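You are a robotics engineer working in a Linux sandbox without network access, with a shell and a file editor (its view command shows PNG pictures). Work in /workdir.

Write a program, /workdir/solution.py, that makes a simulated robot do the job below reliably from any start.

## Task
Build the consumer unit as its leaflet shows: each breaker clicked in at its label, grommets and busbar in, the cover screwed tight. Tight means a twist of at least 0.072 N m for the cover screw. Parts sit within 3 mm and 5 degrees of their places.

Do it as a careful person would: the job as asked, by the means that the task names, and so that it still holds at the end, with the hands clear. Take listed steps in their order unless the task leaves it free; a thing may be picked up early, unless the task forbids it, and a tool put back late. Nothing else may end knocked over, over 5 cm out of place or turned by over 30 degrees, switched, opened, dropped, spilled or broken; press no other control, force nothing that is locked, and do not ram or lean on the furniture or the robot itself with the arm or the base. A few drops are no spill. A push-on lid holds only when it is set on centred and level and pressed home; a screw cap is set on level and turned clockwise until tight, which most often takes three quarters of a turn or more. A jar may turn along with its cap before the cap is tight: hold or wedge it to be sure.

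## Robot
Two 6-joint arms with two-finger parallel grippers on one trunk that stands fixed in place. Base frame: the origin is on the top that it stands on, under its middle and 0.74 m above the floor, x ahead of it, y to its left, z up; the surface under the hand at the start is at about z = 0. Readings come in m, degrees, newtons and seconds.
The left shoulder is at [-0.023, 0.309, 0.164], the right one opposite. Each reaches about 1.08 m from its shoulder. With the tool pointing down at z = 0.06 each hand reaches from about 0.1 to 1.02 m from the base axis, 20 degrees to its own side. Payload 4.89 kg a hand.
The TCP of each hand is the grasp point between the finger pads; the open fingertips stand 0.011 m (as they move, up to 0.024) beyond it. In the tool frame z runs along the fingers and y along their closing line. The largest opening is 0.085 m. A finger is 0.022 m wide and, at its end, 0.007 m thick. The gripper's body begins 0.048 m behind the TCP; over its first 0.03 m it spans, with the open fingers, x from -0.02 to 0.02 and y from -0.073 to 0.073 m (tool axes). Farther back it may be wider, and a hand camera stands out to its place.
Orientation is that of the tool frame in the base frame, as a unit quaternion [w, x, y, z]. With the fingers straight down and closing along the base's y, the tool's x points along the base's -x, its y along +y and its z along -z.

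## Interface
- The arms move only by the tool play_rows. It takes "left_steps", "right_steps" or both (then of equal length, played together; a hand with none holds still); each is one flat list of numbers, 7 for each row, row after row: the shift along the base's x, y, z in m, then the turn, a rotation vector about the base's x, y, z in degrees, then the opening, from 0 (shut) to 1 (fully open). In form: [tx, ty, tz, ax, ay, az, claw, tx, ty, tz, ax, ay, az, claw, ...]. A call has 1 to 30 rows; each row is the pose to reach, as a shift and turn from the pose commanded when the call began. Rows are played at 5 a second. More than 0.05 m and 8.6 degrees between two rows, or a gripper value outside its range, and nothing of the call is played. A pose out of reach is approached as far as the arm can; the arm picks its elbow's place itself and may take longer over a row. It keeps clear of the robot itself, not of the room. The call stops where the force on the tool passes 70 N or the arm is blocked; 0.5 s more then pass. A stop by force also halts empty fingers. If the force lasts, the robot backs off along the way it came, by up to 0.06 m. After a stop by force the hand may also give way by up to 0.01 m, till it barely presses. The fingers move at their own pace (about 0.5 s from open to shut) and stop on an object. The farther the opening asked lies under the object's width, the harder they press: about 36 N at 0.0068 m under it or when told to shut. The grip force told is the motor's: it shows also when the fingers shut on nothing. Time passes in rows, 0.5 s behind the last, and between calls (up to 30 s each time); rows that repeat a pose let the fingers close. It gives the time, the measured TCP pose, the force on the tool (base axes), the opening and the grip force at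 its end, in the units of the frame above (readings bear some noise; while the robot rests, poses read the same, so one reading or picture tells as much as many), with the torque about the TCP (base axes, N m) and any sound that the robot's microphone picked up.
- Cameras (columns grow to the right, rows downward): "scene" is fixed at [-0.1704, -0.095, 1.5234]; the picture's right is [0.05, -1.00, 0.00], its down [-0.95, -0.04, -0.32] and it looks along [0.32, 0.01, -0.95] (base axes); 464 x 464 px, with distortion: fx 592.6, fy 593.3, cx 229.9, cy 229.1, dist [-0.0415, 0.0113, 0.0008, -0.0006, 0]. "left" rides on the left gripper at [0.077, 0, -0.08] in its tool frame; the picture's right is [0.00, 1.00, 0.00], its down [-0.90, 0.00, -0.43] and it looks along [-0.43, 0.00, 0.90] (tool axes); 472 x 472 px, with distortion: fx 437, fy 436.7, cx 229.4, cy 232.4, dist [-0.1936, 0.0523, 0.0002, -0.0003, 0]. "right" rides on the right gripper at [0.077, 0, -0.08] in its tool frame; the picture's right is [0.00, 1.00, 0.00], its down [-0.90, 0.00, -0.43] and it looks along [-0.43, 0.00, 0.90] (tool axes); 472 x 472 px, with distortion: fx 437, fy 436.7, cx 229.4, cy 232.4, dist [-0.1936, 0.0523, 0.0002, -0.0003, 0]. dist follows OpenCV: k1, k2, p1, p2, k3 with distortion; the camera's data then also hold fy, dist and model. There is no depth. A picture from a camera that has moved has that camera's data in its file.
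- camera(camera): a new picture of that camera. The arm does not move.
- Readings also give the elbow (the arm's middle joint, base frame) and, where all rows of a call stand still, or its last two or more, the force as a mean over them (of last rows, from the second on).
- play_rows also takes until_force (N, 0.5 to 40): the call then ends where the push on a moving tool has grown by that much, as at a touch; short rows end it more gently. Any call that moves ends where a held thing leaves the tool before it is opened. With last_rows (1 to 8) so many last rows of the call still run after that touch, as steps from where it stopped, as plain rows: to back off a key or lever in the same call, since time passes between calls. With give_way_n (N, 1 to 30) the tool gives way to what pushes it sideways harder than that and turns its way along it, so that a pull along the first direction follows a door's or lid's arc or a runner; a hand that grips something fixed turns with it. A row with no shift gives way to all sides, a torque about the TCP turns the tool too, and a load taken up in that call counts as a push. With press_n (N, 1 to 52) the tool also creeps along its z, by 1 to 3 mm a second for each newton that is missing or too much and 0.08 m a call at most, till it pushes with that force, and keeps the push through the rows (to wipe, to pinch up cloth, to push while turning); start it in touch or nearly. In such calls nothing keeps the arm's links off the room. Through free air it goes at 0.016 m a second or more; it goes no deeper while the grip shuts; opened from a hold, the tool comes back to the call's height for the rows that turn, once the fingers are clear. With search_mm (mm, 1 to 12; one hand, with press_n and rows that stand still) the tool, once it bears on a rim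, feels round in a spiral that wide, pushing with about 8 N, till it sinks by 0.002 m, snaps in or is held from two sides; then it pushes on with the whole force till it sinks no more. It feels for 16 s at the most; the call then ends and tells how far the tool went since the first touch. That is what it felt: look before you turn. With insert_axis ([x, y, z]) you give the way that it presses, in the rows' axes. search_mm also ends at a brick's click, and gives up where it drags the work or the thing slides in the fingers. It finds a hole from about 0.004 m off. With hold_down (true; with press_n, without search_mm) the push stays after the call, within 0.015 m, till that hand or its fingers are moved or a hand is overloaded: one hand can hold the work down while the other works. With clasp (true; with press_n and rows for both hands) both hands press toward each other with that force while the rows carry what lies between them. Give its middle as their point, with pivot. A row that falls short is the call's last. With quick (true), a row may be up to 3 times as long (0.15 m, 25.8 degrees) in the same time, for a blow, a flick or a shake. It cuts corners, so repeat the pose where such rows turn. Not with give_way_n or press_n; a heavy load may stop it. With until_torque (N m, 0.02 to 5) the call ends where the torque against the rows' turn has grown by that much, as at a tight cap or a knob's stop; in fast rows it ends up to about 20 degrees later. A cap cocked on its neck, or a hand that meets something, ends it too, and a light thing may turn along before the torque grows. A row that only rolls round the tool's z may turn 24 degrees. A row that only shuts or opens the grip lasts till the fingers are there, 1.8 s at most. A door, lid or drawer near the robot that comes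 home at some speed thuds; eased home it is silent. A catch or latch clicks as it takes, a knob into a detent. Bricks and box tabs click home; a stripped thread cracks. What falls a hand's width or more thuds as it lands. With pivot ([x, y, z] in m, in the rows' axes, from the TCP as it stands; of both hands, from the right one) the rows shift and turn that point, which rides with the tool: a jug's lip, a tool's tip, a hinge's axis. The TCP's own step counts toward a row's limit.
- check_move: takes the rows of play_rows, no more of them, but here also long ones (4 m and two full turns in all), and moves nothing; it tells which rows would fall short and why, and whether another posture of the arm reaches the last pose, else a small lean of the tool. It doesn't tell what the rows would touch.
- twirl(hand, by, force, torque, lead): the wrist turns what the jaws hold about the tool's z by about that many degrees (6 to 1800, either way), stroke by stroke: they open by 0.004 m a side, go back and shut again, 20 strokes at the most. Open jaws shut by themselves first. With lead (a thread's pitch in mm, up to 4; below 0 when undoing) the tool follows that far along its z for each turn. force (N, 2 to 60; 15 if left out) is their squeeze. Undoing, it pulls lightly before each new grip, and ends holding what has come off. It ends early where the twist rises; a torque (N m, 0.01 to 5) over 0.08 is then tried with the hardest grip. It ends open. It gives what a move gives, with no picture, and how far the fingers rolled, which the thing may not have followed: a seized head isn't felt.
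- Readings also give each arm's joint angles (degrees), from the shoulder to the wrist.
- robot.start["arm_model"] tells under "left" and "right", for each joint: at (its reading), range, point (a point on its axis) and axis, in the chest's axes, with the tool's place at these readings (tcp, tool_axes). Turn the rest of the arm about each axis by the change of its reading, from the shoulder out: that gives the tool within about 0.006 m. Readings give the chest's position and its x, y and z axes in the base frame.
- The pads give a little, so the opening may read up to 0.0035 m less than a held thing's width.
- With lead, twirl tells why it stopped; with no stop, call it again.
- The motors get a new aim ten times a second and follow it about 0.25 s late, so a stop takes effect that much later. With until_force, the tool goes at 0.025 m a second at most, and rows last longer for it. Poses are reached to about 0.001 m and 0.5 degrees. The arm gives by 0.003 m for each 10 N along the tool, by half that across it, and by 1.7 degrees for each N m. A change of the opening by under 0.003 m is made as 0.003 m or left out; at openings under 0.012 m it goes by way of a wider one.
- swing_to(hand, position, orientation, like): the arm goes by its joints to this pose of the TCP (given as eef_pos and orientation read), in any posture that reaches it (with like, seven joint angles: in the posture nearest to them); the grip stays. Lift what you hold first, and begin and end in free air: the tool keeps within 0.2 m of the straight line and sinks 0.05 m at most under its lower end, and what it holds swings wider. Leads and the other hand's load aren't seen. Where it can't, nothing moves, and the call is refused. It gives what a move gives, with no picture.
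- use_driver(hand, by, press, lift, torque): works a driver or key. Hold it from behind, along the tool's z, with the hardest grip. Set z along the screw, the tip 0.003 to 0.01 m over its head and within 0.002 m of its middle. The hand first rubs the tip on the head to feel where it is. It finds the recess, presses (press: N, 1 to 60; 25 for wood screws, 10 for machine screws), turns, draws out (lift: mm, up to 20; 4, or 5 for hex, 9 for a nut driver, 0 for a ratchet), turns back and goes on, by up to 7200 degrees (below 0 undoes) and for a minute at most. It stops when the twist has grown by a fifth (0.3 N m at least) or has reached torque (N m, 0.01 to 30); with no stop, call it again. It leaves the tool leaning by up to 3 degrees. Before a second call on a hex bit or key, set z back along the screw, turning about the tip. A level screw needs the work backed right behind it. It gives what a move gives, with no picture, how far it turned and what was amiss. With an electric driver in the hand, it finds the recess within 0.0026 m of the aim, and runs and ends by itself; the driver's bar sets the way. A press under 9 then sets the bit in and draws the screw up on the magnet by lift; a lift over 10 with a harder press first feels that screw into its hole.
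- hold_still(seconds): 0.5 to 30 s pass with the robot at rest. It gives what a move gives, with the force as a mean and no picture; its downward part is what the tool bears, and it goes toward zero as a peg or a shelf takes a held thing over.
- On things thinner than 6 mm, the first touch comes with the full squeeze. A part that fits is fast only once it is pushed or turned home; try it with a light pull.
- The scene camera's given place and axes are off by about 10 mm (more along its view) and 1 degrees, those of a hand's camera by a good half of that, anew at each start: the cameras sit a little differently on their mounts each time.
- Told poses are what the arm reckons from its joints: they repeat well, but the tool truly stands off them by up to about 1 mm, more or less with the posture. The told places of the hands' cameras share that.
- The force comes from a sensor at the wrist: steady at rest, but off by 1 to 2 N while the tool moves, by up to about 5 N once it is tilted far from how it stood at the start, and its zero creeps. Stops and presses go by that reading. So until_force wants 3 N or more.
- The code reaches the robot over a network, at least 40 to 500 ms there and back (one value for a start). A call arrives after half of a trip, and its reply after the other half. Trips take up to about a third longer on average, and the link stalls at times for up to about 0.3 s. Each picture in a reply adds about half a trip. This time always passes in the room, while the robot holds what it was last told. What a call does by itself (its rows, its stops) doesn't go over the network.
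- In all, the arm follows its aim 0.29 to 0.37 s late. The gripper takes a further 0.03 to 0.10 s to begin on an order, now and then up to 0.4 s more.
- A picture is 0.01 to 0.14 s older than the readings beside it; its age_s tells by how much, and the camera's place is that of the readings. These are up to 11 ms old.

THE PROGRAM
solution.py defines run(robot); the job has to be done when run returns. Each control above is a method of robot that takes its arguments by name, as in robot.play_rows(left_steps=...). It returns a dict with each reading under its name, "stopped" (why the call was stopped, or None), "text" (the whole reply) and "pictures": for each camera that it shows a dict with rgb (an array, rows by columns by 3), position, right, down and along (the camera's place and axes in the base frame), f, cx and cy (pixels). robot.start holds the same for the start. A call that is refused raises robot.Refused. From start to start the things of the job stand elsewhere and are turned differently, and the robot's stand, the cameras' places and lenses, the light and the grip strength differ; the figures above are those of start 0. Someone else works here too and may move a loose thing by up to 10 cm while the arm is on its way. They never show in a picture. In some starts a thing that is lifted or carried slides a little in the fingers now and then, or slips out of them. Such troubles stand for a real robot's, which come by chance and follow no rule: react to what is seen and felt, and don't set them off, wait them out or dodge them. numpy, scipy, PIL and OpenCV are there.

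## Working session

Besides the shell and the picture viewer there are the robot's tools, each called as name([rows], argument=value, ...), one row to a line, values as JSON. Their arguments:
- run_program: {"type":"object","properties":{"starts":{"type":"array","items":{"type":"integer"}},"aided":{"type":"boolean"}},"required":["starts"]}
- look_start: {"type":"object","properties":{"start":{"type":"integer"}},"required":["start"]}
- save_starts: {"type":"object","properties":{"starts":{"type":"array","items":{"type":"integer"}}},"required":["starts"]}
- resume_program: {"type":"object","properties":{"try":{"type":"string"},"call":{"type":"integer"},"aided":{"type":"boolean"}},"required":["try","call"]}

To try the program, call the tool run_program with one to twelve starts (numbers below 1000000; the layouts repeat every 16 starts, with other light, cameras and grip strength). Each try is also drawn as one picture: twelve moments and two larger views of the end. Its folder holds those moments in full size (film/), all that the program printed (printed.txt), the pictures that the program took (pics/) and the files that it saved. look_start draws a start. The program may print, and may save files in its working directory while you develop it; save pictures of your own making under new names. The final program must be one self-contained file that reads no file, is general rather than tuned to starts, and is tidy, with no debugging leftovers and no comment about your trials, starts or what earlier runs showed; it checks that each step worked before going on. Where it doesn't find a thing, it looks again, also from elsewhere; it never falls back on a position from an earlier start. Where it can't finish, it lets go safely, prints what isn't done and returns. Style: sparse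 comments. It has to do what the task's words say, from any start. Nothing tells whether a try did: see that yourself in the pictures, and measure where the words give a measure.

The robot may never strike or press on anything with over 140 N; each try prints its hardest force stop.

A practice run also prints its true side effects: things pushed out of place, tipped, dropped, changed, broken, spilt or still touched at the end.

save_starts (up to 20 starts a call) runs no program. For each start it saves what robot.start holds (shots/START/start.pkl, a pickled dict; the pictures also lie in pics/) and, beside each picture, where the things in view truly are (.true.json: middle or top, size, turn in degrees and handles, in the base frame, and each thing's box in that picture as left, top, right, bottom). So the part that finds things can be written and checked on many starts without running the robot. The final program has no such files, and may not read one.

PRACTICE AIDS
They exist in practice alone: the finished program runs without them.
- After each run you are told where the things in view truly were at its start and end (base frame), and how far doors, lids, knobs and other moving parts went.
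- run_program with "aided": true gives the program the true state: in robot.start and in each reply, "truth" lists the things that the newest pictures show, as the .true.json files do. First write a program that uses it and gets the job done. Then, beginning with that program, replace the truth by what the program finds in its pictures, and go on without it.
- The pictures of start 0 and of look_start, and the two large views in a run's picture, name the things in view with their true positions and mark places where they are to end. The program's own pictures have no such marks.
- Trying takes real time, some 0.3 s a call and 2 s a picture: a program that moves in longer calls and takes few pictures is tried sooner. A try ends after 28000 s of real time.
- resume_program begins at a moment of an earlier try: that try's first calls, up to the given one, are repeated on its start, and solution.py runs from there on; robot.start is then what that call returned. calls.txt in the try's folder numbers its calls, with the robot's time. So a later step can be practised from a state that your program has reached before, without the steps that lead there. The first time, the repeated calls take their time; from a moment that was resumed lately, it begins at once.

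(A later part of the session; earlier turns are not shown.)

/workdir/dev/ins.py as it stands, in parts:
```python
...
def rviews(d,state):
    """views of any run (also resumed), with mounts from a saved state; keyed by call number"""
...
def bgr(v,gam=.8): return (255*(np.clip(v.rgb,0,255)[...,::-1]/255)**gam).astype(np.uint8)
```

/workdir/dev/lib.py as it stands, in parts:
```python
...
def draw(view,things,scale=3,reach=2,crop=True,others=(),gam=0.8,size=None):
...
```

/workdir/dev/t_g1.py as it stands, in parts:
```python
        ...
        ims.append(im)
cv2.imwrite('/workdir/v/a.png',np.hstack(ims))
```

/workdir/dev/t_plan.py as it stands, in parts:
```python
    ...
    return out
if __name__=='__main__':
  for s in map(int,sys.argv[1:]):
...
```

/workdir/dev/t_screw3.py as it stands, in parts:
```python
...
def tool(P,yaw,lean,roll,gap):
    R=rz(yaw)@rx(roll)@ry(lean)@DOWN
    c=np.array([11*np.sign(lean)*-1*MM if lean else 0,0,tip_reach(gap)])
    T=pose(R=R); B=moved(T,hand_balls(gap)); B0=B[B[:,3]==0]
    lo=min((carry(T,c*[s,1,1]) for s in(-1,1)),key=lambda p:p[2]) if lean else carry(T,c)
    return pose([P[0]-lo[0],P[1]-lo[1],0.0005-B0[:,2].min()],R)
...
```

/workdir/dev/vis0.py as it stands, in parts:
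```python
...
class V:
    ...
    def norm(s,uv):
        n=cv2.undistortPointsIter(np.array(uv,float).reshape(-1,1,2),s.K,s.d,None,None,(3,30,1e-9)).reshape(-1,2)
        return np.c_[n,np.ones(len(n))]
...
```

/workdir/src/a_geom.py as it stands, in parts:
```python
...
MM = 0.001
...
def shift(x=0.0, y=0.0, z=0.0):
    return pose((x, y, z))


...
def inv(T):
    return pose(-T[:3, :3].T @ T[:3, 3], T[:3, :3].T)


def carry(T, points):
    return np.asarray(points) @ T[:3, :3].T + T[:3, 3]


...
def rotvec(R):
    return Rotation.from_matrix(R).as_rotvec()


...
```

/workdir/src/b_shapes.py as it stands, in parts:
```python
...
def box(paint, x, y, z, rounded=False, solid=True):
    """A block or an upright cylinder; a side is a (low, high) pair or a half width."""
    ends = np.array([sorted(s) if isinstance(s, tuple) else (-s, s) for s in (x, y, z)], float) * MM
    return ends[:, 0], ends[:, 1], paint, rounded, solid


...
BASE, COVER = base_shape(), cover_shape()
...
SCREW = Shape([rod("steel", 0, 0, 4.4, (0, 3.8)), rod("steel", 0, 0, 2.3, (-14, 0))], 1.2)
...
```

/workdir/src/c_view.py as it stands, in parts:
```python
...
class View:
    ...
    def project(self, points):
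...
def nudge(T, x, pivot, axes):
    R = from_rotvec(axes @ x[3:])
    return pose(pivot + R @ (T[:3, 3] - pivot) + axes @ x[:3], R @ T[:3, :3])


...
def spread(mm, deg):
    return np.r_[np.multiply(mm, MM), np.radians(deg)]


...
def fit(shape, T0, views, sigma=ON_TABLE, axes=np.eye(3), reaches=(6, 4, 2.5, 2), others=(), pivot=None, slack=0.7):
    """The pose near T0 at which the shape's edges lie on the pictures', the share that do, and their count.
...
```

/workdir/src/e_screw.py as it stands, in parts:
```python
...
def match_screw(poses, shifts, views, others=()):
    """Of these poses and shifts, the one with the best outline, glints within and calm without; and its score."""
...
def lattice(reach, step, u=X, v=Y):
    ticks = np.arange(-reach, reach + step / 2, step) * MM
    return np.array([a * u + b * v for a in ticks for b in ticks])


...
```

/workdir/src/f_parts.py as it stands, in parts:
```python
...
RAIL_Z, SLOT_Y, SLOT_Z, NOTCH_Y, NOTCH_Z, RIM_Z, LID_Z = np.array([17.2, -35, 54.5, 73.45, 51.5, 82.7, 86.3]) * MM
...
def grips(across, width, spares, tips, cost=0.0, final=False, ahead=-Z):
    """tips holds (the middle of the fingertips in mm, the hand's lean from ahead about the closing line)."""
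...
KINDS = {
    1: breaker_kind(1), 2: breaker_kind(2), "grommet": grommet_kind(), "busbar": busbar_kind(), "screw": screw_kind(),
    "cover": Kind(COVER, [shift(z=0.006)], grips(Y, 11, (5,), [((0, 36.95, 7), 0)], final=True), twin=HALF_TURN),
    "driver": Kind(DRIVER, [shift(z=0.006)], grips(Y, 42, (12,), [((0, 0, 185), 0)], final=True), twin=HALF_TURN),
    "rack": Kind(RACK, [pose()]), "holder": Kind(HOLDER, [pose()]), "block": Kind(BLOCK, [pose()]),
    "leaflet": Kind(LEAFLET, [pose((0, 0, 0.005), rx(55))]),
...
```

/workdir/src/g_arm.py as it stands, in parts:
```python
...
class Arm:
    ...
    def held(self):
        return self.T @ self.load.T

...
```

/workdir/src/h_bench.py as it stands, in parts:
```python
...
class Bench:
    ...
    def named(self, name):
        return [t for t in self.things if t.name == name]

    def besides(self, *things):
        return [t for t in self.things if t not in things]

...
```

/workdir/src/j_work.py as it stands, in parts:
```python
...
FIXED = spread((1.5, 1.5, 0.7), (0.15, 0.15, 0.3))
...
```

View /workdir/runs/022_start12/film.png

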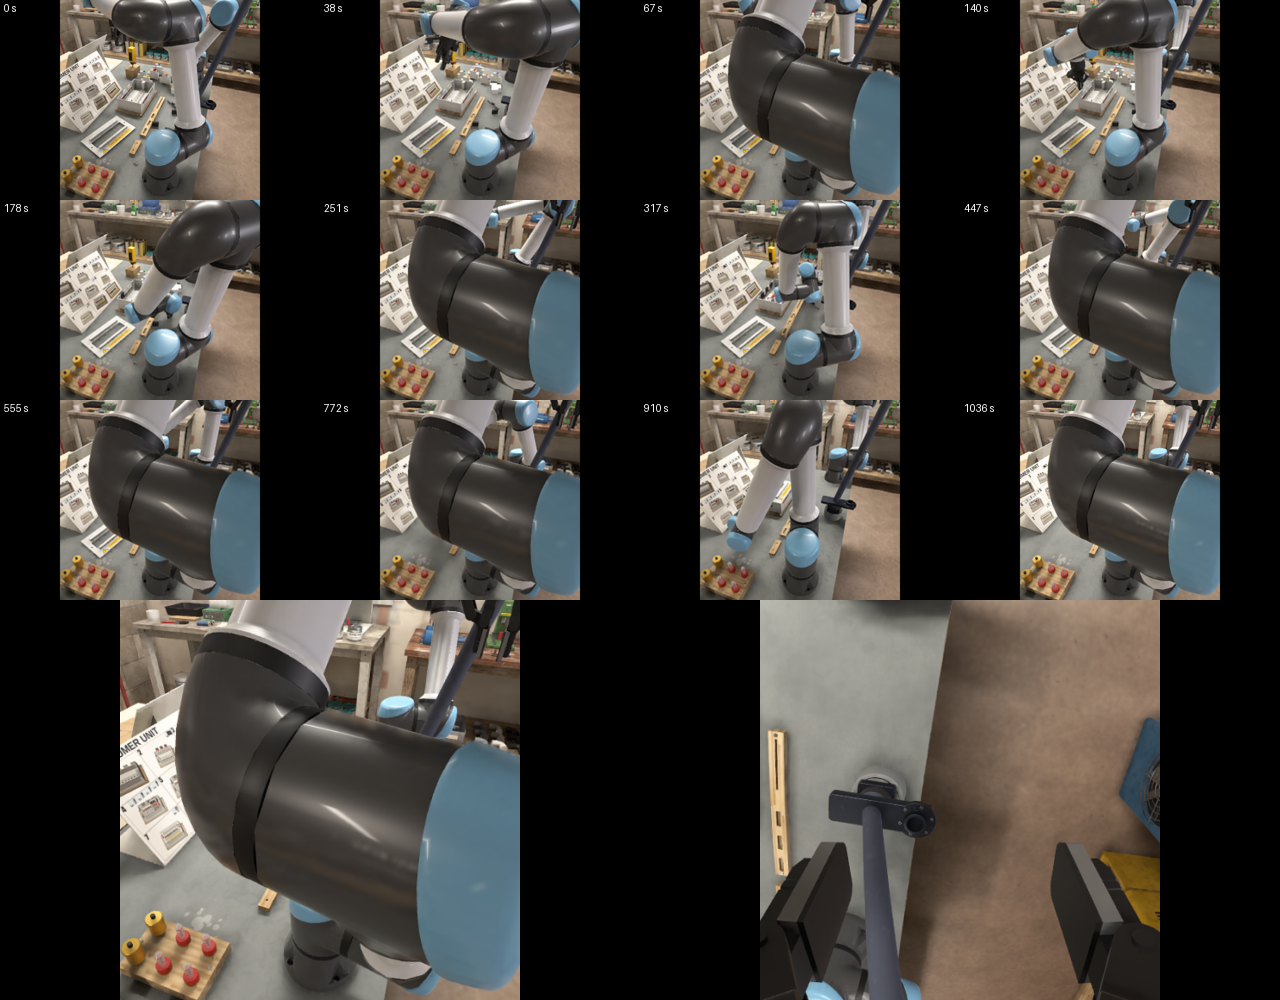

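```bash
cd /workdir/runs; for s in 1 8 0; do echo "--- $s"; grep -n -E "TROUBLE|again|search|gone|fast" 022_start$s/notes.txt | cut -c1-150 | awk -F: '{print $2 $3}' | head -20 >/dev/null; sed -n '/== 12 busbar/,$p' 022_start$s/notes.txt | grep -v -E "firm|gap| down " | cut -c1-130; sed -n '1,/== 12 busbar/p' 022_start$s/notes.txt | grep -E "TROUBLE|again|search|gone|fast| on "; done
```

```text
--- 1
366 == 12 busbar 786 490
366 plan busbar right True 0.74 1.0
368 locate busbar 0.63 [0.31, 0.18, -0.03] 0.33
371 locate busbar 0.59 [-0.25, 0.17, -0.54] 0.39
376 in hand 0.57 [0.1, 0.5, 3.6] [-0.07, 2.94, 0.05]
376 box 0.5 100.0 [1.27, 0.24, -0.53]
378 touch [-0.4, 0.1, 8.8] [-0.5, 0.6, 0.5]
380 search [0.61, 0.54, -0.11] [-0.2, 0.9, -0.1]
382 press [0.91, 0.84, -0.11] [-0.6, 0.4, 3.3] 
385 box 0.67 153.0 [1.4, 0.42, -0.05]
385 seated 0.74 106.8 [0.25, -0.26, -0.57] 0.63
385 == 13 cover 823 508
385 plan cover left True 1.08 1.0
388 locate cover 0.75 [-1.55, 1.24, -0.78] 0.13
391 locate cover 0.69 [-1.14, -0.28, 0.31] 0.28
395 in hand 0.49 [-4.6, 1.5, -0.8] [-0.89, 1.31, -0.45]
395 box 0.57 17.0 [0.0, -1.79, 0.22]
397 touch [0.2, 0.3, 9.1] [-1.1, -0.9, -1.1]
399 search [-1.19, -2.95, 1.8] [-1.3, -1.2, -0.7]
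401 press [-1.0, -3.2, 1.3] [-1.3, -1.3, 0.8] 
404 box 0.68 17.0 [-0.07, 0.95, 0.04]
404 seated 0.73 197.8 [-0.2, 0.62, -0.24] 0.23
404 == 14 screw 1 863 530
408 speck [0.25, 0.26, 0.0] 0.83
408 plan screw right False 0.0559 0.97
411 locate screw 0.81 [-0.5, -3.2, 0.0] 13.0
414 locate screw 0.72 [-0.13, 0.23, 0.0] 3.0
423 TROUBLE the screw slipped from the fingers
433 speck [0.3, 0.2, 0.0] 0.77
433 search 3 [] [0.3, 0.19, 0.0] [-0.98, 0.0, 0.18]
433 plan screw left True 0.99 1.0
436 locate screw 0.88 [2.44, -0.32, 0.0] 3.0
439 locate screw 0.85 [-0.68, 0.34, 0.0] 1.5
450 in hand 0.82 [-1.74, 1.54, 0.0] [0.0, 0.0, 6.0]
450 box 0.0 0 [0.0, 0.0, 0.0]
454 probe [0.0, 0.0] [-0.05, -0.21, -2.4]
460 probe [0.0, 0.6] [0.05, 0.39, -2.6]
466 probe [0.8, 0.0] [1.25, -0.11, -2.3]
472 probe [0.6, -0.4] [0.75, -0.51, -2.6]
475 probe [0.8, 0.6] [1.35, 0.79, -2.5]
481 probe [0.6, 0.6] [1.45, 0.49, -2.7]
484 probe [0.6, 0.6] [0.95, 0.59, -2.5]
490 probe [0.4, 0.4] [0.65, 0.09, -2.5]
496 probe [0.4, 0.8] [0.65, 0.49, -2.4]
499 probe [0.4, 0.8] [0.45, 0.69, -2.8]
505 probe [0.8, -0.4] [0.85, -0.31, -2.5]
510 probe [0.2, 0.6] [0.55, 0.69, -2.4]
513 in hand 0.8 [0.18, -0.25, 0.53] [0.0, 16.0, 0.0]
513 box 0.0 0 [0.0, 0.0, 0.0]
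514 == FAILED screw 1 row 1 steps farther than a row can; nothing moved
158 TROUBLE the earth leakage breaker has moved
165 gone hob breaker 0.25 91.0
165 search 3 ['hob breaker'] [0.07, -0.21, 0.02] [1.0, -0.0, -0.0]
171 gone socket breaker 0.33 220.0
171 search 6 ['socket breaker'] [0.07, -0.21, 0.02] [1.0, -0.0, -0.0]
201 search 14 [] [0.07, -0.21, 0.02] [1.0, -0.0, -0.0]
244 TROUBLE the oven breaker slipped from the fingers
251 gone hob breaker 0.34 407.0
251 search 3 [] [0.25, -0.31, 0.04] [-0.0, -0.0, 1.0]
336 search [1.0, 0.4, 4.3] [-0.1, 0.2, -0.4]
--- 8
278 == 12 busbar 637 402
278 plan busbar right False -0.75 1.0
281 locate busbar 0.71 [-0.11, -0.27, -0.02] 0.0359
284 locate busbar 0.67 [-0.46, 0.14, 0.05] 0.77
289 in hand 0.71 [0.38, 0.16, 0.42] [0.01, 0.63, -0.62]
291 set [0.34, 0.32, 0.03]
293 plan busbar right True 4.03 0.57
296 locate busbar 0.77 [-0.82, -0.62, -0.09] 0.36
299 locate busbar 0.7 [-0.48, 0.74, -0.69] 0.26
303 in hand 0.64 [1.09, -0.94, -0.23] [0.07, 1.6, -0.02]
303 box 0.72 84.0 [0.56, -0.22, -0.02]
305 touch [-0.64, 0.29, -0.31] [0.7, 0.7, -0.5]
307 press [-0.3, 0.1, -4.6] [2.9, 0.3, 3.0] 
310 box 0.71 244.4 [0.44, -0.46, 0.12]
310 seated 0.7 119.8 [-0.03, 0.58, -0.7] 0.68
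310 == 13 cover 720 439
310 plan cover left True 1.07 1.0
313 locate cover 0.74 [0.3, 0.7, 0.36] 0.11
316 locate cover 0.71 [0.24, 0.0, 0.0] 0.1
320 in hand 0.61 [-0.27, -1.15, -0.2] [0.42, -0.3, -0.15]
320 box 0.5 14.0 [0.0, -2.0, 0.24]
322 touch [0.3, 0.06, -0.28] [0.4, -1.0, -0.6]
324 press [0.3, 0.06, -0.28] [-1.0, 0.3, 3.0] 
327 box 0.0 0 [0.0, 0.0, -0.0]
327 seated 0.67 189.6 [0.07, -0.09, -0.07] 0.13
327 == 14 screw 1 756 457
332 speck [0.13, 0.29, 0.0] 0.79
332 plan screw right True 1.11 1.0
336 locate screw 0.83 [1.6, -1.0, 0.0] 0.0
339 locate screw 0.81 [-0.2, 0.4, 0.0] 0.0
350 in hand 0.64 [-1.92, -0.95, 0.27] [0.0, 8.0, 6.0]
350 box 0.87 1.0 [0.19, 0.0, -0.02]
351 == FAILED screw 1 row 1 steps farther than a row can; nothing moved
--- 0
311 == 12 busbar 742 441
311 plan busbar left True 2.63 0.94
313 locate busbar 0.78 [-0.74, 1.2, -0.02] 0.23
316 locate busbar 0.7 [-0.26, -0.09, 0.04] 0.065
321 in hand 0.7 [-1.85, 0.06, -0.57] [-0.06, 0.9, 0.12]
321 box 0.81 176.0 [0.21, -0.28, 0.18]
323 touch [0.27, -0.15, -1.04] [-0.8, -0.3, 1.2]
325 press [0.27, -0.15, -1.54] [-1.2, 1.4, 6.0] 
328 box 0.83 219.0 [0.12, 0.22, -0.24]
328 seated 0.81 120.4 [0.22, 0.84, 0.72] 1.35
328 == 13 cover 780 459
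328 plan cover left True 1.08 1.0
330 locate cover 0.77 [-0.42, 0.4, 0.12] 0.27
333 locate cover 0.71 [-0.21, -0.0, 0.17] 0.25
337 in hand 0.68 [0.11, -0.19, 0.04] [0.07, 0.4, -0.16]
337 box 0.89 23.0 [-0.0, -4.3, 0.5]
339 touch [-0.17, -0.17, -0.26] [0.2, -0.3, 0.5]
341 press [-0.07, 0.03, -0.26] [0.5, -1.1, -1.2] 
344 box 0.0 0 [0.0, 0.0, 0.0]
344 seated 0.74 207.6 [-0.57, 0.03, 0.11] 0.6
344 == 14 screw 1 811 474
348 speck [0.17, 0.47, 0.0] 0.76
348 plan screw left False 3.03 0.5
352 locate screw 0.82 [-0.09, -0.51, 0.0] 11.5
355 locate screw 0.77 [-1.91, 1.68, 0.0] 8.0
365 set [0.24, 0.32, -0.75]
367 plan screw left True 0.99 1.0
370 locate screw 0.88 [-0.6, 3.3, 0.0] 1.5
373 locate screw 0.8 [-1.41, -2.33, 0.0] 1.5
384 in hand 0.81 [-0.97, 1.61, 0.14] [-0.0, 4.0, 4.0]
384 box 0.88 1.0 [0.92, -0.0, 0.11]
388 probe [0.0, 0.0] [0.4, -0.1, -4.5]
394 probe [-0.4, 0.2] [-0.4, 0.3, -4.3]
397 probe [-0.4, -0.6] [-0.2, -1.0, -7.5]
400 box 0.71 120.0 [0.22, -1.45, 2.11]
400 seated 0.66 50 [0.02, -1.2, 2.09] 0.0
400 == 15 screw 2 969 543
404 speck [0.13, 0.24, 0.0] 0.79
404 plan screw right True 1.08 1.0
407 locate screw 0.82 [2.13, -1.55, 0.0] 1.0
410 locate screw 0.83 [-0.93, -0.45, 0.0] 1.0
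420 in hand 0.62 [-1.28, 2.07, -0.28] [0.0, -8.0, -2.0]
420 TROUBLE the screw has slid in the fingers
425 set [0.4, 0.44, 0.37]
427 plan screw left False -0.81 1.0
430 locate screw 0.86 [-1.2, 0.4, 0.0] 0.0
433 locate screw 0.95 [0.0, 0.8, 0.0] 0.0
444 set [-0.22, -0.28, -0.96]
446 plan screw left False -0.81 1.0
448 locate screw 0.84 [-0.6, 4.0, 0.0] 11.0
451 locate screw 0.78 [-0.98, -1.82, 0.0] 11.5
462 set [-0.06, -0.2, -0.76]
464 plan screw left False -0.81 1.0
466 locate screw 0.83 [0.91, -1.41, 0.0] 2.5
469 locate screw 0.79 [0.3, -0.85, 0.0] 2.0
477 set [0.03, 0.18, -1.06]
479 plan screw left False -0.81 1.0
481 locate screw 0.78 [-1.13, 2.91, 0.0] 1.5
484 locate screw 0.83 [1.4, -3.4, 0.0] 5.0
493 set [-0.19, -0.08, -1.16]
495 plan screw left False -0.81 1.0
497 locate screw 0.84 [-0.5, 3.0, 0.0] 6.0
500 locate screw 0.77 [0.3, -3.3, 0.0] 6.5
511 set [0.14, -0.3, -1.06]
513 plan screw left False -0.81 1.0
515 locate screw 0.8 [-0.8, 3.3, 0.0] 4.5
518 locate screw 0.78 [1.3, -3.7, 0.0] 6.5
526 set [0.18, 0.41, -0.86]
528 plan screw left False -0.81 1.0
530 locate screw 0.83 [0.1, 3.6, 0.0] 6.0
533 locate screw 0.79 [0.2, -3.6, 0.0] 5.0
541 set [0.32, 0.19, -0.86]
543 plan screw left False -0.81 1.0
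545 locate screw 0.84 [-0.3, 3.8, 0.0] 6.0
548 locate screw 0.8 [0.9, -3.7, 0.0] 6.5
559 set [0.64, -0.3, -1.06]
561 plan screw left False -0.81 1.0
563 locate screw 0.8 [-0.5, 3.2, 0.0] 3.0
566 locate screw 0.79 [0.6, -3.6, 0.0] 5.0
577 set [0.68, -0.19, -0.96]
579 == FAILED screw 2 the screw has slid in the fingers
81 search [0.45, -0.95, -0.13] [0.0, 0.1, 1.4]
122 TROUBLE something is in the way of the main switch
129 search 3 [] [0.54, -0.44, 0.02] [1.0, -0.0, -0.0]
232 TROUBLE the socket breaker has moved
239 search 3 [] [0.36, -0.32, 0.04] [0.0, -0.0, 1.0]
```

```bash
cd /workdir; cat dev/ins.py; cat src/e_screw.py; sed -n '/^def fit/,/^def [a-z]*(/p' src/c_view.py; grep -n "COVER\|SCREW\|^BASE" -A4 src/b_shapes.py | head -70; ls runs/022_start1
```

```text
from t_det import *
def run_views(d,state='survey'):
    b=load_state(sorted(glob.glob(f'/workdir/runs/{d}/state_{state}_*.pkl'))[0]); b2,vs=views_of(d)
    for a,a2 in zip(b.arms,b2.arms): a2.mount[:]=a.mount; a2.box=a.box
    return b,{v.call:v for v in vs}
def rviews(d,state):
    """views of any run (also resumed), with mounts from a saved state; keyed by call number"""
    b=load_state(glob.glob('/workdir/runs/'+state)[0]); recs=records(d); V={}
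    try: n0=int(open(glob.glob(f'/workdir/runs/{d}/log.txt')[0]).readline().split()[0])-1
    except Exception: n0=0
    for k,(n,kw,r) in enumerate(recs):
        if 'left_eef_pos' in r:
            for a in b.arms: a.read(r)
        if n=='camera':
            a=b.arms[HANDS.index(kw['camera'])]
            class Rb: camera=staticmethod(lambda camera,r=r:decode(r))
            b.robot=Rb; v=a.look(); v.arm=a; v.call=k+n0; v.tool=a.T; v.gap=a.gap; v.truth=r.get('truth'); V[v.call]=v
    return b,V
def bgr(v,gam=.8): return (255*(np.clip(v.rgb,0,255)[...,::-1]/255)**gam).astype(np.uint8)


# ---------------------------------------------------------------- seeing screws

def screw_outline(T, eye):
    """Points around a screw's silhouette, and the way out at each."""
    sight = unit(carry(inv(T), eye))
    side = unit(np.cross(Z, sight))
    front = np.cross(side, Z) * np.sign(sight[2])
    marks = [(s * r * side + z * Z, s * side) for r, low, high in ((2.25, -13.6, 0), (4.3, 0, 3.8))
             for z in np.arange(low + 0.5, high) for s in (-1, 1)]
    for r, z, way, hidden in ((1.95, -13.8, -1, 0), (3.8, 3.8, 1, 0), (4.3, 0, -1, 2.75)):
        for t in np.arange(0.4 - r, r, 0.9):
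            if abs(t) >= hidden:
                d = math.sqrt(r * r - t * t)
                marks.append((t * side - way * d * front + z * Z, t * abs(sight[2]) * side + way * max(d, 0.2 * r) * Z))
    points, out = np.array(marks).transpose(1, 0, 2)
    return carry(T, points * MM), unit(out) @ T[:3, :3].T


def match_screw(poses, shifts, views, others=()):
    """Of these poses and shifts, the one with the best outline, glints within and calm without; and its score."""
    scores, middle = np.zeros((len(poses), len(shifts))), carry(poses[0], SCREW.centre)
    for view in views:
        light = np.log(view.rgb.mean(2) + 12)
        busy = cv2.GaussianBlur(np.abs(light - cv2.GaussianBlur(light, (0, 0), 1.5)), (0, 0), 0.8)
        chart = np.dstack([cv2.Sobel(light, -1, 1, 0) / 8, cv2.Sobel(light, -1, 0, 1) / 8, busy / (busy + 0.015)])
        slide = (view.project(middle + shifts) - view.project(middle))[:, None]
        scale = view.f[0] * MM / np.linalg.norm(middle - view.T[:3, 3])
        for row, T in zip(scores, poses):
            points, out = screw_outline(T, view.T[:3, 3])
            shown, uv = view.sees(points, others), view.project(points)
            if shown.sum() >= 12:
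                uv, out = uv[shown], unit(view.project(points + 1e-4 * out) - uv)[shown]
                on, within, without = (cv2.remap(chart, np.float32(uv + mm * scale * out + slide), None, cv2.INTER_LINEAR)
                                       for mm in (0, -1.2, 1.8))
                step = np.abs((on[..., :2] * out).sum(-1))
                row += (step / (step + 0.04) + 0.5 * (within[..., 2] - without[..., 2])).sum(1) / (0.3 * len(shown) + 0.7 * len(uv))
    i, k = np.unravel_index(scores.argmax(), scores.shape)
    return pose(shifts[k]) @ poses[i], scores[i, k] / len(views)


def lattice(reach, step, u=X, v=Y):
    ticks = np.arange(-reach, reach + step / 2, step) * MM
    return np.array([a * u + b * v for a in ticks for b in ticks])


SCREW_LYING = pose((0, 0, 0.0041), ry(79.5))


def lying_screw(near, views, others, reach=7):
    """The pose and the score of a screw that lies within reach (mm) of a point."""
    def turned(point, yaws):
        rest = pose(-carry(SCREW_LYING, SCREW.centre) * [1, 1, 0]) @ SCREW_LYING
        return [pose(point * [1, 1, 0], rz(yaw)) @ rest for yaw in yaws]

    T, _ = match_screw(turned(near, range(0, 360, 8)), lattice(reach, 0.6), views, others)
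    yaws = heading(T[:3, 2]) + np.arange(-9, 10, 1.5)
    return match_screw(turned(carry(T, SCREW.centre), yaws), lattice(1, 0.2), views, others)
def fit(shape, T0, views, sigma=ON_TABLE, axes=np.eye(3), reaches=(6, 4, 2.5, 2), others=(), pivot=None, slack=0.7):
    """The pose near T0 at which the shape's edges lie on the pictures', the share that do, and their count.

    Each picture may have been taken some slack (mm) off its told place."""
    pivot = carry(T0, shape.centre) if pivot is None else pivot
    views = [v for v in views if v.frames(carry(T0, shape.corners))]
    sigma = np.r_[sigma, np.full(3 * len(views), slack * MM + 1e-6)]
    x, T, seen = np.zeros(len(sigma)), T0, []

    def shown(i):
        return pose(x[6 + 3 * i:9 + 3 * i]) @ T

    for k, reach in enumerate(reaches):
        if k % 2 == 0:
            seen = [(i, e) for i, e in enumerate(Edges(shape, T, v, others) for v in views) if len(e)]
        for i, e in seen:
            e.search(shown(i), reach)
        for width in (0.8, 0.55, 0.4):
            H, b = np.diag(sigma ** -2.0), -x / sigma ** 2
            for i, e in seen:
                miss, w, P, slope = e.match(shown(i), width * reach)
                J, own = np.c_[twist_rows(P, slope, pivot + axes @ x[:3], axes), slope], np.r_[:6, 6 + 3 * i:9 + 3 * i]
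                H[np.ix_(own, own)] += J.T @ (J * w[:, None])
                b[own] += J.T @ (miss * w)
            x = x + np.linalg.solve(H, b)
            T = nudge(T0, x[:6], pivot, axes)
    count = sum(e.weight.sum() for _, e in seen)
    return T, sum(e.match(shown(i), 1.6)[1].sum() for i, e in seen) / max(count, 1), count


def tones(shape, T, views, others=()):
151:BASE, COVER = base_shape(), cover_shape()
152-GROMMET = Shape([box("black", 13.7, 1.8, (3, 30.2))]
153-                + [box("black", 17, (s * 1.8, s * 4.5), (0, 30.2)) for s in (-1, 1)], 2)
154-BUSBAR = Shape([box("grey", 52.8, 4.4, (9.5, 13.9)), box("grey", 10.7, 4, (13.9, 26.6))]
155-               + [box("copper", (x - 3, x + 3), 1, (0, 9.5)) for x in range(-45, 46, 18)], 2.5)
156:SCREW = Shape([rod("steel", 0, 0, 4.4, (0, 3.8)), rod("steel", 0, 0, 2.3, (-14, 0))], 1.2)
157-RACK = Shape([box("wood", 170, 16, (0, 14)), patch("copper", (45.5, 154.5), 2.2, 14)]
158-             + [patch("copper", (x - 18, x + 18), 5, 14) for x in (-140, -80, -20)], 6)
159-HOLDER = Shape([box("wood", 39.8, 13.9, (0, 16))] + [spot("black", x, 0, 2.5, 16) for x in (-20, 20)], 4)
160-BLOCK = Shape([box("wood", 52.4, 35, (0, 69.9)), spot("black", 0, 0, 4, 69.9)], 5)
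calls.txt
film
film.png
log.txt
notes.txt
pics
printed.txt
rec.pkl
solution.py
state_00_54.pkl
state_01_71.pkl
state_02_88.pkl
state_03_104.pkl
state_04_151.pkl
state_05_234.pkl
state_06_268.pkl
state_07_286.pkl
state_08_304.pkl
state_09_322.pkl
state_10_346.pkl
state_11_366.pkl
state_12_385.pkl
state_13_404.pkl
```

```bash
cd /workdir/dev; sed -n '/^def base_shape/,/^BASE/p' ../src/b_shapes.py; cat > t_v2.py <<'EOF'
from ins import *
def crop(v,P,h=60,n=400):
    uv=v.project(np.array(P)[None])[0]; s=n/(2*h)
    return cv2.warpAffine(bgr(v),np.array([[s,0,-(uv[0]-h)*s],[0,s,-(uv[1]-h)*s]]),(n,n),flags=cv2.INTER_CUBIC)
if __name__=='__main__':
    ims=[]
    for d,calls in (('022_start12',(351,370,414)),('022_start1',(450,513)),('022_start8',(350,)),('022_start0',(384,420))):
        b,V=rviews(d,d+'/state_13*')
        for c in calls:
            v=V[c]; im=crop(v,carry(v.tool,[0,0,.02]),70,380); cv2.putText(im,f'{d[4:]} {c}',(5,20),0,.6,(0,255,255),2); ims.append(im); print(d,c,v.tool[:3].round(3).tolist())
    cv2.imwrite('/workdir/v/a.png',np.vstack([np.hstack(ims[:4]),np.hstack(ims[4:8])]))
EOF
python3 t_v2.py
```

```text
def base_shape():
    far = (72, 74.9)
    pieces = [box("wood", 135.8, 84.9, (0, 11.3)), box("white", 115.9, 74.9, (11.3, 14.2)),
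              box("white", 115.9, (-74.9, -72), (14.2, 82)), box("white", 115.9, far, (14.2, 54)),
              box("steel", 90.3, 17.3, (14.2, 21.7))]
    for s in (-1, 1):
        pieces += [box("white", (s * 113, s * 115.9), 74.9, (14.2, 82)),
                   box("white", (s * 90.3, s * 115.9), 10, (14.2, 82)), spot("black", s * 104, 0, 2.5, 82),
                   box("white", (s * 14.1, s * 45.9), far, (54, 82)),
                   box("white", (s * 74.1, s * 115.9), far, (54, 82))]
    pieces += [patch("grey", (k * 25 - 6, k * 25 + 6), 2.5, 21.7) for k in range(-3, 4)]
    return Shape(pieces, 6)


def cover_shape():
    pieces = []
    for s in (-1, 1):
        pieces += [box("white", 115.9, (s * 23.3, s * 74.8), (0, 2.6)),
                   box("white", (s * 90.7, s * 115.9), 23.3, (0, 2.6)),
                   box("white", 86.9, (s * 31.4, s * 42.5), (2.6, 17.8)), spot("black", s * 104, 0, 2.9, 2.6)]
    return Shape(pieces + [patch("yellow", (-52, 92), (-68.9, -49), 2.6)], 6)


BASE, COVER = base_shape(), cover_shape()
022_start12 351 [[-0.003, -1.0, 0.001, 0.356], [-0.186, -0.001, -0.983, 0.11], [0.983, -0.003, -0.186, 0.138]]
022_start12 370 [[0.0, 1.0, 0.0, 0.356], [0.179, 0.0, 0.984, -0.138], [0.984, 0.0, -0.179, 0.138]]
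022_start12 414 [[-0.002, -1.0, -0.002, 0.355], [-0.187, 0.002, -0.982, 0.11], [0.982, -0.002, -0.187, 0.138]]
022_start1 450 [[-0.008, -1.0, -0.001, 0.357], [-0.181, 0.003, -0.983, 0.107], [0.983, -0.008, -0.181, 0.138]]
022_start1 513 [[-0.006, -1.0, -0.003, 0.356], [-0.181, 0.005, -0.983, 0.107], [0.983, -0.006, -0.181, 0.138]]
022_start8 350 [[-0.049, 0.965, -0.256, 0.36], [0.186, 0.261, 0.947, -0.088], [0.981, -0.001, -0.193, 0.138]]
022_start0 384 [[0.002, -1.0, -0.004, 0.353], [-0.181, 0.004, -0.983, 0.109], [0.983, 0.002, -0.181, 0.138]]
022_start0 420 [[-0.001, 1.0, -0.003, 0.356], [0.188, 0.003, 0.982, -0.139], [0.982, 0.001, -0.188, 0.138]]
```

View /workdir/v/a.png

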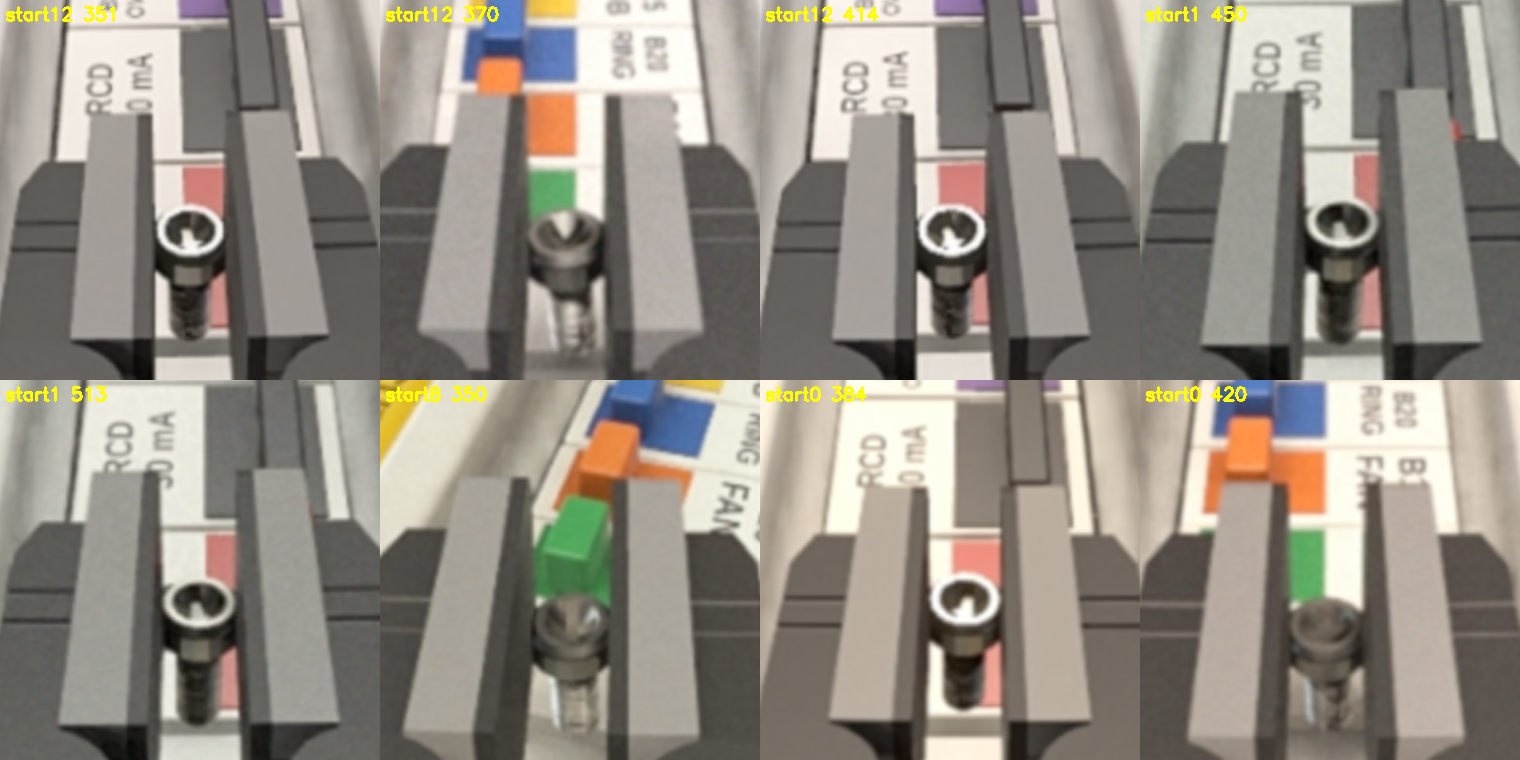

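```bash
cd /workdir/dev; cat > t_v3.py <<'EOF'
from ins import *
G=KINDS['screw'].grips[0]; nom=inv(G.T); print('nominal centre',carry(nom,SCREW.centre)/MM,'tip',carry(nom,-.014*Z)/MM, SCREW.centre)
for d,calls in (('022_start12',(351,370,414)),('022_start1',(450,513)),('022_start8',(350,)),('022_start0',(384,420))):
    b,V=rviews(d,d+'/state_13*')
    for c in calls:
        v=V[c]; held=v.tool@nom; t=[t for t in v.truth or [] if t['name']=='cover screw']; t=min(t,key=lambda t:np.linalg.norm(t['centre']-held[:3,3]),default=None)
        axes=v.tool[:3,:3]; head=carry(held,.002*Z)
        poses=[nudge(held,spread((0,0,0),(0,0,yaw)),head,axes) for yaw in range(-18,19,2)]
        T,sc=match_screw(poses,lattice(3,.2,*axes.T[:2]),[v])
        print(d,c,'fit',(carry(inv(v.tool)@T,SCREW.centre)/MM).round(1),round(sc,2),np.degrees(rotvec((inv(held)@T)[:3,:3])).round(), 'true',t and (carry(inv(v.tool),np.array(t['centre']))/MM).round(1), t and {k:t[k] for k in t if k not in('name','box','centre')})
EOF
python3 t_v3.py
```

```text
nominal centre [-13.01460003   0.          21.99232998] tip [-21.76556871   0.          23.61422616] [ 0.      0.     -0.0051]
022_start12 351 fit [-15.2  -0.7  22. ] 0.77 [-4. -0.  1.] true [-12.3  -0.3  20.4] {'size': [0.009, 0.009, 0.018], 'yaw': 103.0, 'tilt': 0, 'foot_top_z': [0.113, 0.132]}
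022_start12 370 fit [-15.2   0.4  22. ] 0.77 [0. 0. 0.] true [-13.4  -0.5  20.1] {'size': [0.009, 0.009, 0.018], 'yaw': -45.0, 'tilt': 5, 'foot_top_z': [0.112, 0.13]}
022_start12 414 fit [-14.4   0.2  22. ] 0.77 [0. 0. 0.] true [-12.   -0.3  20.8] {'size': [0.009, 0.009, 0.018], 'yaw': 104.0, 'tilt': 1, 'foot_top_z': [0.113, 0.132]}
022_start1 450 fit [-14.8   0.9  22. ] 0.81 [ 4. -0. -1.] true [-12.8  -1.1  19.5] {'size': [0.009, 0.009, 0.018], 'yaw': 11.0, 'tilt': 6, 'foot_top_z': [0.113, 0.132]}
022_start1 513 fit [-14.8   0.7  22. ] 0.82 [ 4.  0. -1.] true [-12.5  -1.1  19.7] {'size': [0.009, 0.009, 0.018], 'yaw': 12.0, 'tilt': 6, 'foot_top_z': [0.113, 0.132]}
022_start8 350 fit [-15.5  -2.2  22. ] 0.67 [ 8. -0. -1.] true [-13.1   1.8  20.6] {'size': [0.009, 0.009, 0.018], 'yaw': -74.0, 'tilt': 1, 'foot_top_z': [0.112, 0.13]}
022_start0 384 fit [-13.6   1.5  22. ] 0.8 [ 4.  0. -1.] true [-10.5  -0.8  20.1] {'size': [0.009, 0.009, 0.018], 'yaw': 78.0, 'tilt': 1, 'foot_top_z': [0.115, 0.133]}
022_start0 420 fit [-16.   0.  22.] 0.64 [-2.  0.  0.] true [-14.2   0.7  20.6] {'size': [0.009, 0.009, 0.018], 'yaw': -75.0, 'tilt': 2, 'foot_top_z': [0.111, 0.13]}
```

```bash
cd /workdir/dev; cat > t_v4.py <<'EOF'
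from ins import *
ims=[]
for d,calls in (('022_start12',(351,370,414,444,450)),('022_start1',(450,)),('022_start8',(350,)),('022_start0',(384,420))):
    b,V=rviews(d,d+'/state_13*')
    for c in calls:
        v=V[c]; cov=b.named('cover')[0]; others=b.besides(cov)
        T,sc,n=fit(COVER,v.arm.box@shift(z=RIM_Z),[v],FIXED,reaches=(8,5,3,2),others=others,slack=0)
        T=T@shift(z=-RIM_Z); s=np.sign(v.tool[1,3]-T[1,3]); h=np.array([-s*.104,0,LID_Z])
        t=[t for t in v.truth if 'cover' in t['name'] and 'screw' not in t['name']]
        print(d,c,v.arm.name,round(sc,2),round(n),'hole: fit-armbox',((carry(T,h)-carry(v.arm.box,h))/MM).round(1),'armbox hole',(carry(v.arm.box,h)/MM).round(1),t and t[0]['centre'])
        if len(ims)<8: ims.append(draw(v,[(COVER,T@shift(z=RIM_Z))],scale=.85,crop=False,others=others))
cv2.imwrite('/workdir/v/a.png',np.vstack([np.hstack(ims[:4]),np.hstack(ims[4:8])]))
EOF
python3 t_v4.py
```

```text
022_start12 351 left 0.77 312 hole: fit-armbox [-0.5  0.1 -1.5] armbox hole [355.3  90.5  87.6] [0.355, -0.015, 0.09]
022_start12 370 right 0.72 272 hole: fit-armbox [0.2 0.2 0.2] armbox hole [ 355.2 -118.8   86.2] [0.355, -0.015, 0.09]
022_start12 414 left 0.77 297 hole: fit-armbox [-0.6  0.1 -1.4] armbox hole [355.3  90.5  87.6] [0.355, -0.015, 0.09]
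022_start12 444 right 0.73 178 hole: fit-armbox [0.2 0.3 0.4] armbox hole [ 355.2 -118.8   86.2] [0.355, -0.015, 0.09]
022_start12 450 right 0.35 356 hole: fit-armbox [ 0.8 -0.  -0.1] armbox hole [354.8  89.2  86.5] [0.355, -0.015, 0.09]
022_start1 450 left 0.75 282 hole: fit-armbox [-3.7 -0.5 -0.6] armbox hole [357.3  88.   86.4] [0.355, -0.015, 0.09]
022_start8 350 right 0.75 242 hole: fit-armbox [-1.6  0.5 -0.3] armbox hole [355.1 -69.5  86.1] [0.355, 0.035, 0.09]
022_start0 384 left 0.76 309 hole: fit-armbox [-1.1 -0.  -0.9] armbox hole [353.8  89.8  87.1] [0.355, -0.014, 0.09]
022_start0 420 right 0.7 284 hole: fit-armbox [-1.5  0.5 -0.4] armbox hole [ 356.  -119.8   86.3] [0.355, -0.014, 0.09]
```

View /workdir/v/a.png

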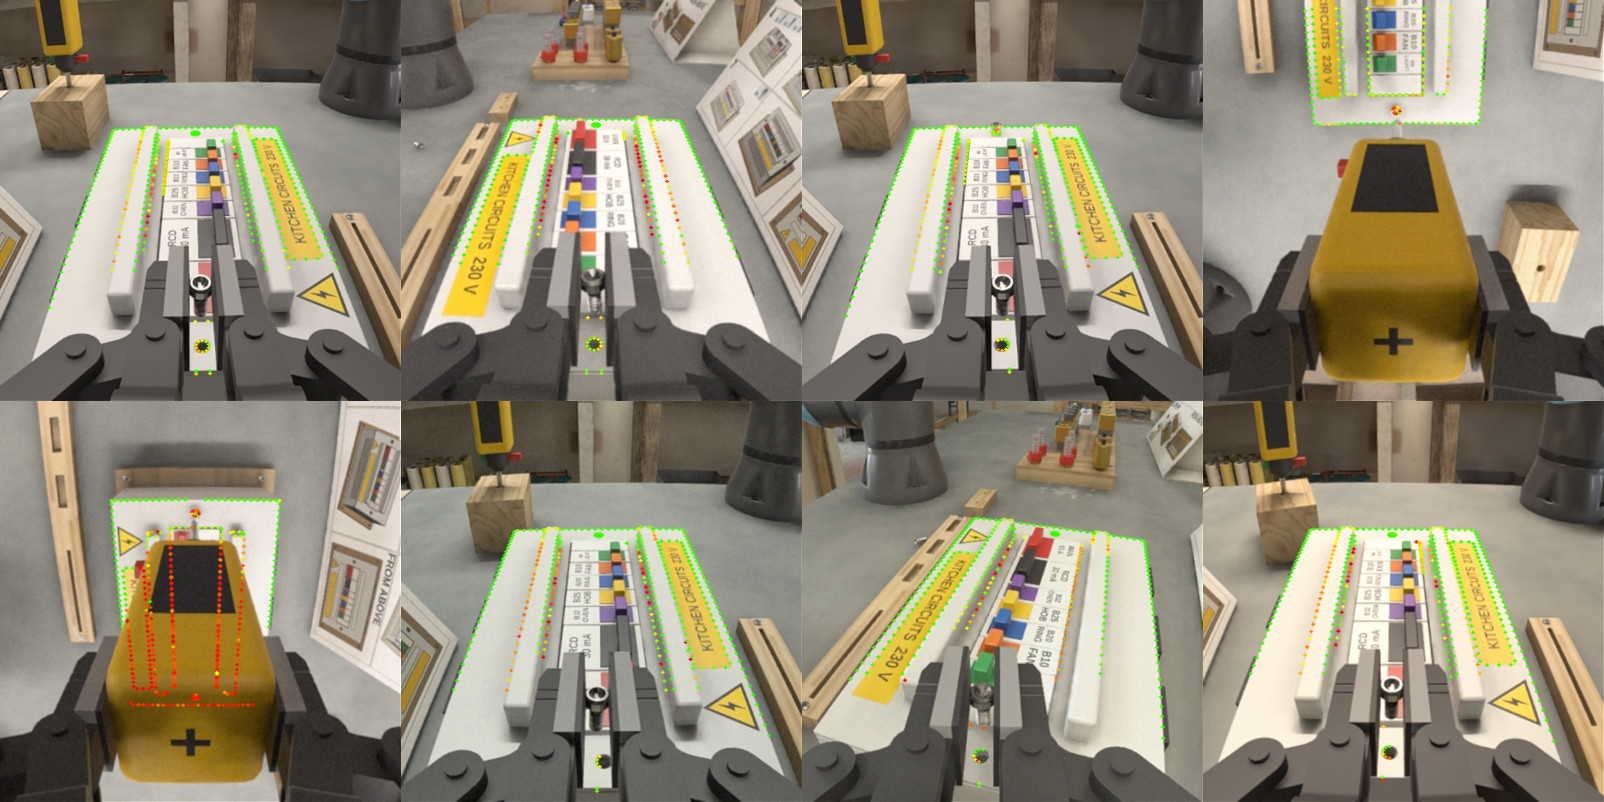

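```bash
cd /workdir/dev; sed -n '/^class Edges/,/^def nudge/p' ../src/c_view.py; cat > t_v4.py <<'EOF'
from ins import *
ims=[]; ims2=[]
for d,calls in (('022_start12',(351,370,414)),('022_start1',(450,513)),('022_start8',(350,)),('022_start0',(384,420))):
    b,V=rviews(d,d+'/state_13*')
    for c in calls:
        v=V[c]; cov=b.named('cover')[0]; others=b.besides(cov)
        T,sc,n=fit(COVER,v.arm.box@shift(z=RIM_Z),[v],spread((2,2,1),(.7,.7,.7)),reaches=(12,8,5,3,2),others=others,slack=0)
        s=np.sign(v.tool[1,3]-T[1,3]); H=T@shift(-s*.104,0,.0026); h=np.array([-s*.104,0,RIM_Z+.0026])
        print(d,c,v.arm.name,round(sc,2),round(n),'hole: fit-armbox',((H[:3,3]-carry(v.arm.box,h))/MM).round(1),np.degrees(rotvec((inv(v.arm.box)@T)[:3,:3])).round(1))
        uv=v.project(H[None,:3,3])[0]; hh=25; n=380; k=n/(2*hh)
        im=cv2.warpAffine(bgr(v),np.array([[k,0,-(uv[0]-hh)*k],[0,k,-(uv[1]-hh)*k]]),(n,n),flags=cv2.INTER_CUBIC)
        a=np.linspace(0,2*np.pi,24)
        for r,z,col in ((2.9,0,(0,255,0)),(2.5,-2.6,(0,0,255))):
            for p in v.project(carry(H,np.c_[r*np.cos(a),r*np.sin(a),z+0*a]*MM)): cv2.circle(im,tuple(int(x) for x in (p-uv+hh)*k),2,col,-1)
        ims.append(im)
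cv2.imwrite('/workdir/v/a.png',np.vstack([np.hstack(ims[:4]),np.hstack(ims[4:8])]))
EOF
python3 t_v4.py
```

```text
class Edges:
    """The edges of a shape that a view should show, and the steps in the picture near them."""

    def __init__(self, shape, T, view, others=()):
        self.view = view
        eye = carry(inv(T), view.T[:3, 3])
        P, along = shape.outline(eye)
        keep = view.sees(carry(T, P), others)
        P, along = P[keep], along[keep]
        across = np.cross(unit(P - eye), along)
        far = np.linalg.norm(P - eye, axis=1)
        keep = (shape.cast(eye, P - eye)[0] > 1 - 0.4 * MM / far) & (np.linalg.norm(across, axis=1) > 0.25)
        P, along = P[keep], along[keep]
        pixel = unit(across[keep]) * far[keep, None] / view.f[0]
        pieces, faces = [], []
        for offset in (-2.2, -0.6, 0.6, 2.2):
            _, piece, axis = shape.cast(eye, P + offset * pixel - eye)
            pieces.append(piece)
            faces.append(np.where(piece < 0, -1, 3 * shape.paint[piece] + axis))
        lone = (faces[0] == faces[1]) & (faces[2] == faces[3])
        change = (shape.colour[pieces[2]] - shape.colour[pieces[1]]) * ((pieces[1] >= 0) & (pieces[2] >= 0))[:, None]
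        plain = faces[1] == faces[2]
        self.P, self.along, self.pixel = P[lone], along[lone], pixel[lone]
        self.change = (unit(change) * (np.linalg.norm(change, axis=1) > 150)[:, None])[lone]
        self.weight = np.where(plain, 0.4, 1.0)[lone]

    def __len__(self):
        return len(self.P)

    def search(self, T, reach):
        view, P = self.view, carry(T, self.P)
        self.uv = view.project(P)
        along = unit(view.project(carry(T, self.P + 0.2 * MM * self.along)) - self.uv)
        normal = np.c_[-along[:, 1], along[:, 0]]
        side = view.project(carry(T, self.P + self.pixel)) - self.uv
        self.normal = normal * np.where((normal * side).sum(1) < 0, -1, 1)[:, None]
        s = np.arange(-reach - 1.25, reach + 1.3, 0.5)
        grid = self.uv[:, None] + s[:, None] * self.normal[:, None]
        profile = sum(view.sample(grid + k * along[:, None]) for k in (-1.2, 0, 1.2)) / 3
        slope = (profile[:, 3:] - profile[:, :-3]) / 1.5
        signed = np.maximum((slope * self.change[:, None]).sum(-1), 0)
        g = np.where(self.change.any(1)[:, None], signed, np.linalg.norm(slope, axis=-1))
        a, b, c = g[:, :-2], g[:, 1:-1], g[:, 2:]
        peak = (b >= a) & (b > c)
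        self.at = s[2:-3] + 0.25 + 0.25 * (a - c) / np.where(peak, a - 2 * b + c, -np.inf)
        b = b * peak
        self.strength = b ** 2 / (b ** 2 + (2.5 * view.grain) ** 2 + 0.1 * b.max(1, keepdims=True) ** 2)
        return self

    def pin(self, T):
        """Keeps only the steps that lie on the edges in this pose."""
        self.search(T, 2)
        miss, good, _, _ = self.match(T, 1.6)
        self.at, self.strength = miss[:, None], (good / self.weight)[:, None]
        return self

    def match(self, T, width):
        """Misses in pixels, their weights, the points, and how the misses change as the points move."""
        P = carry(T, self.P)
        uv = self.view.project(P)
        miss = self.at - ((uv - self.uv) * self.normal).sum(1)[:, None]
        good = self.strength / (1 + (miss / width) ** 2) ** 2
        n, best = np.arange(len(P)), good.argmax(1)
        slope = np.stack([((self.view.project(P + 1e-5 * e) - uv) * self.normal).sum(1) for e in (X, Y, Z)], 1)
        return miss[n, best], good[n, best] * self.weight, P, slope / 1e-5


def nudge(T, x, pivot, axes):
022_start12 351 left 0.77 313 hole: fit-armbox [-0.5  0.1 -1.6] [-0.1 -0.1 -0. ]
022_start12 370 right 0.72 272 hole: fit-armbox [0.1 0.1 0.2] [ 0.1  0.1 -0.1]
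022_start12 414 left 0.77 297 hole: fit-armbox [-0.6  0.1 -1.5] [-0.1 -0.1 -0. ]
022_start1 450 left 0.76 281 hole: fit-armbox [-3.7 -0.6 -0.6] [0.4 0.1 0.4]
022_start1 513 left 0.75 283 hole: fit-armbox [-3.6 -0.4 -0.7] [0.4 0.1 0.3]
022_start8 350 right 0.75 245 hole: fit-armbox [-1.7  0.5 -0.4] [ 0.   0.1 -0.1]
022_start0 384 left 0.77 309 hole: fit-armbox [-1.1  0.  -1. ] [-0.1 -0.2  0. ]
022_start0 420 right 0.7 284 hole: fit-armbox [-1.6  0.5 -0.5] [ 0.1  0.2 -0.1]
```

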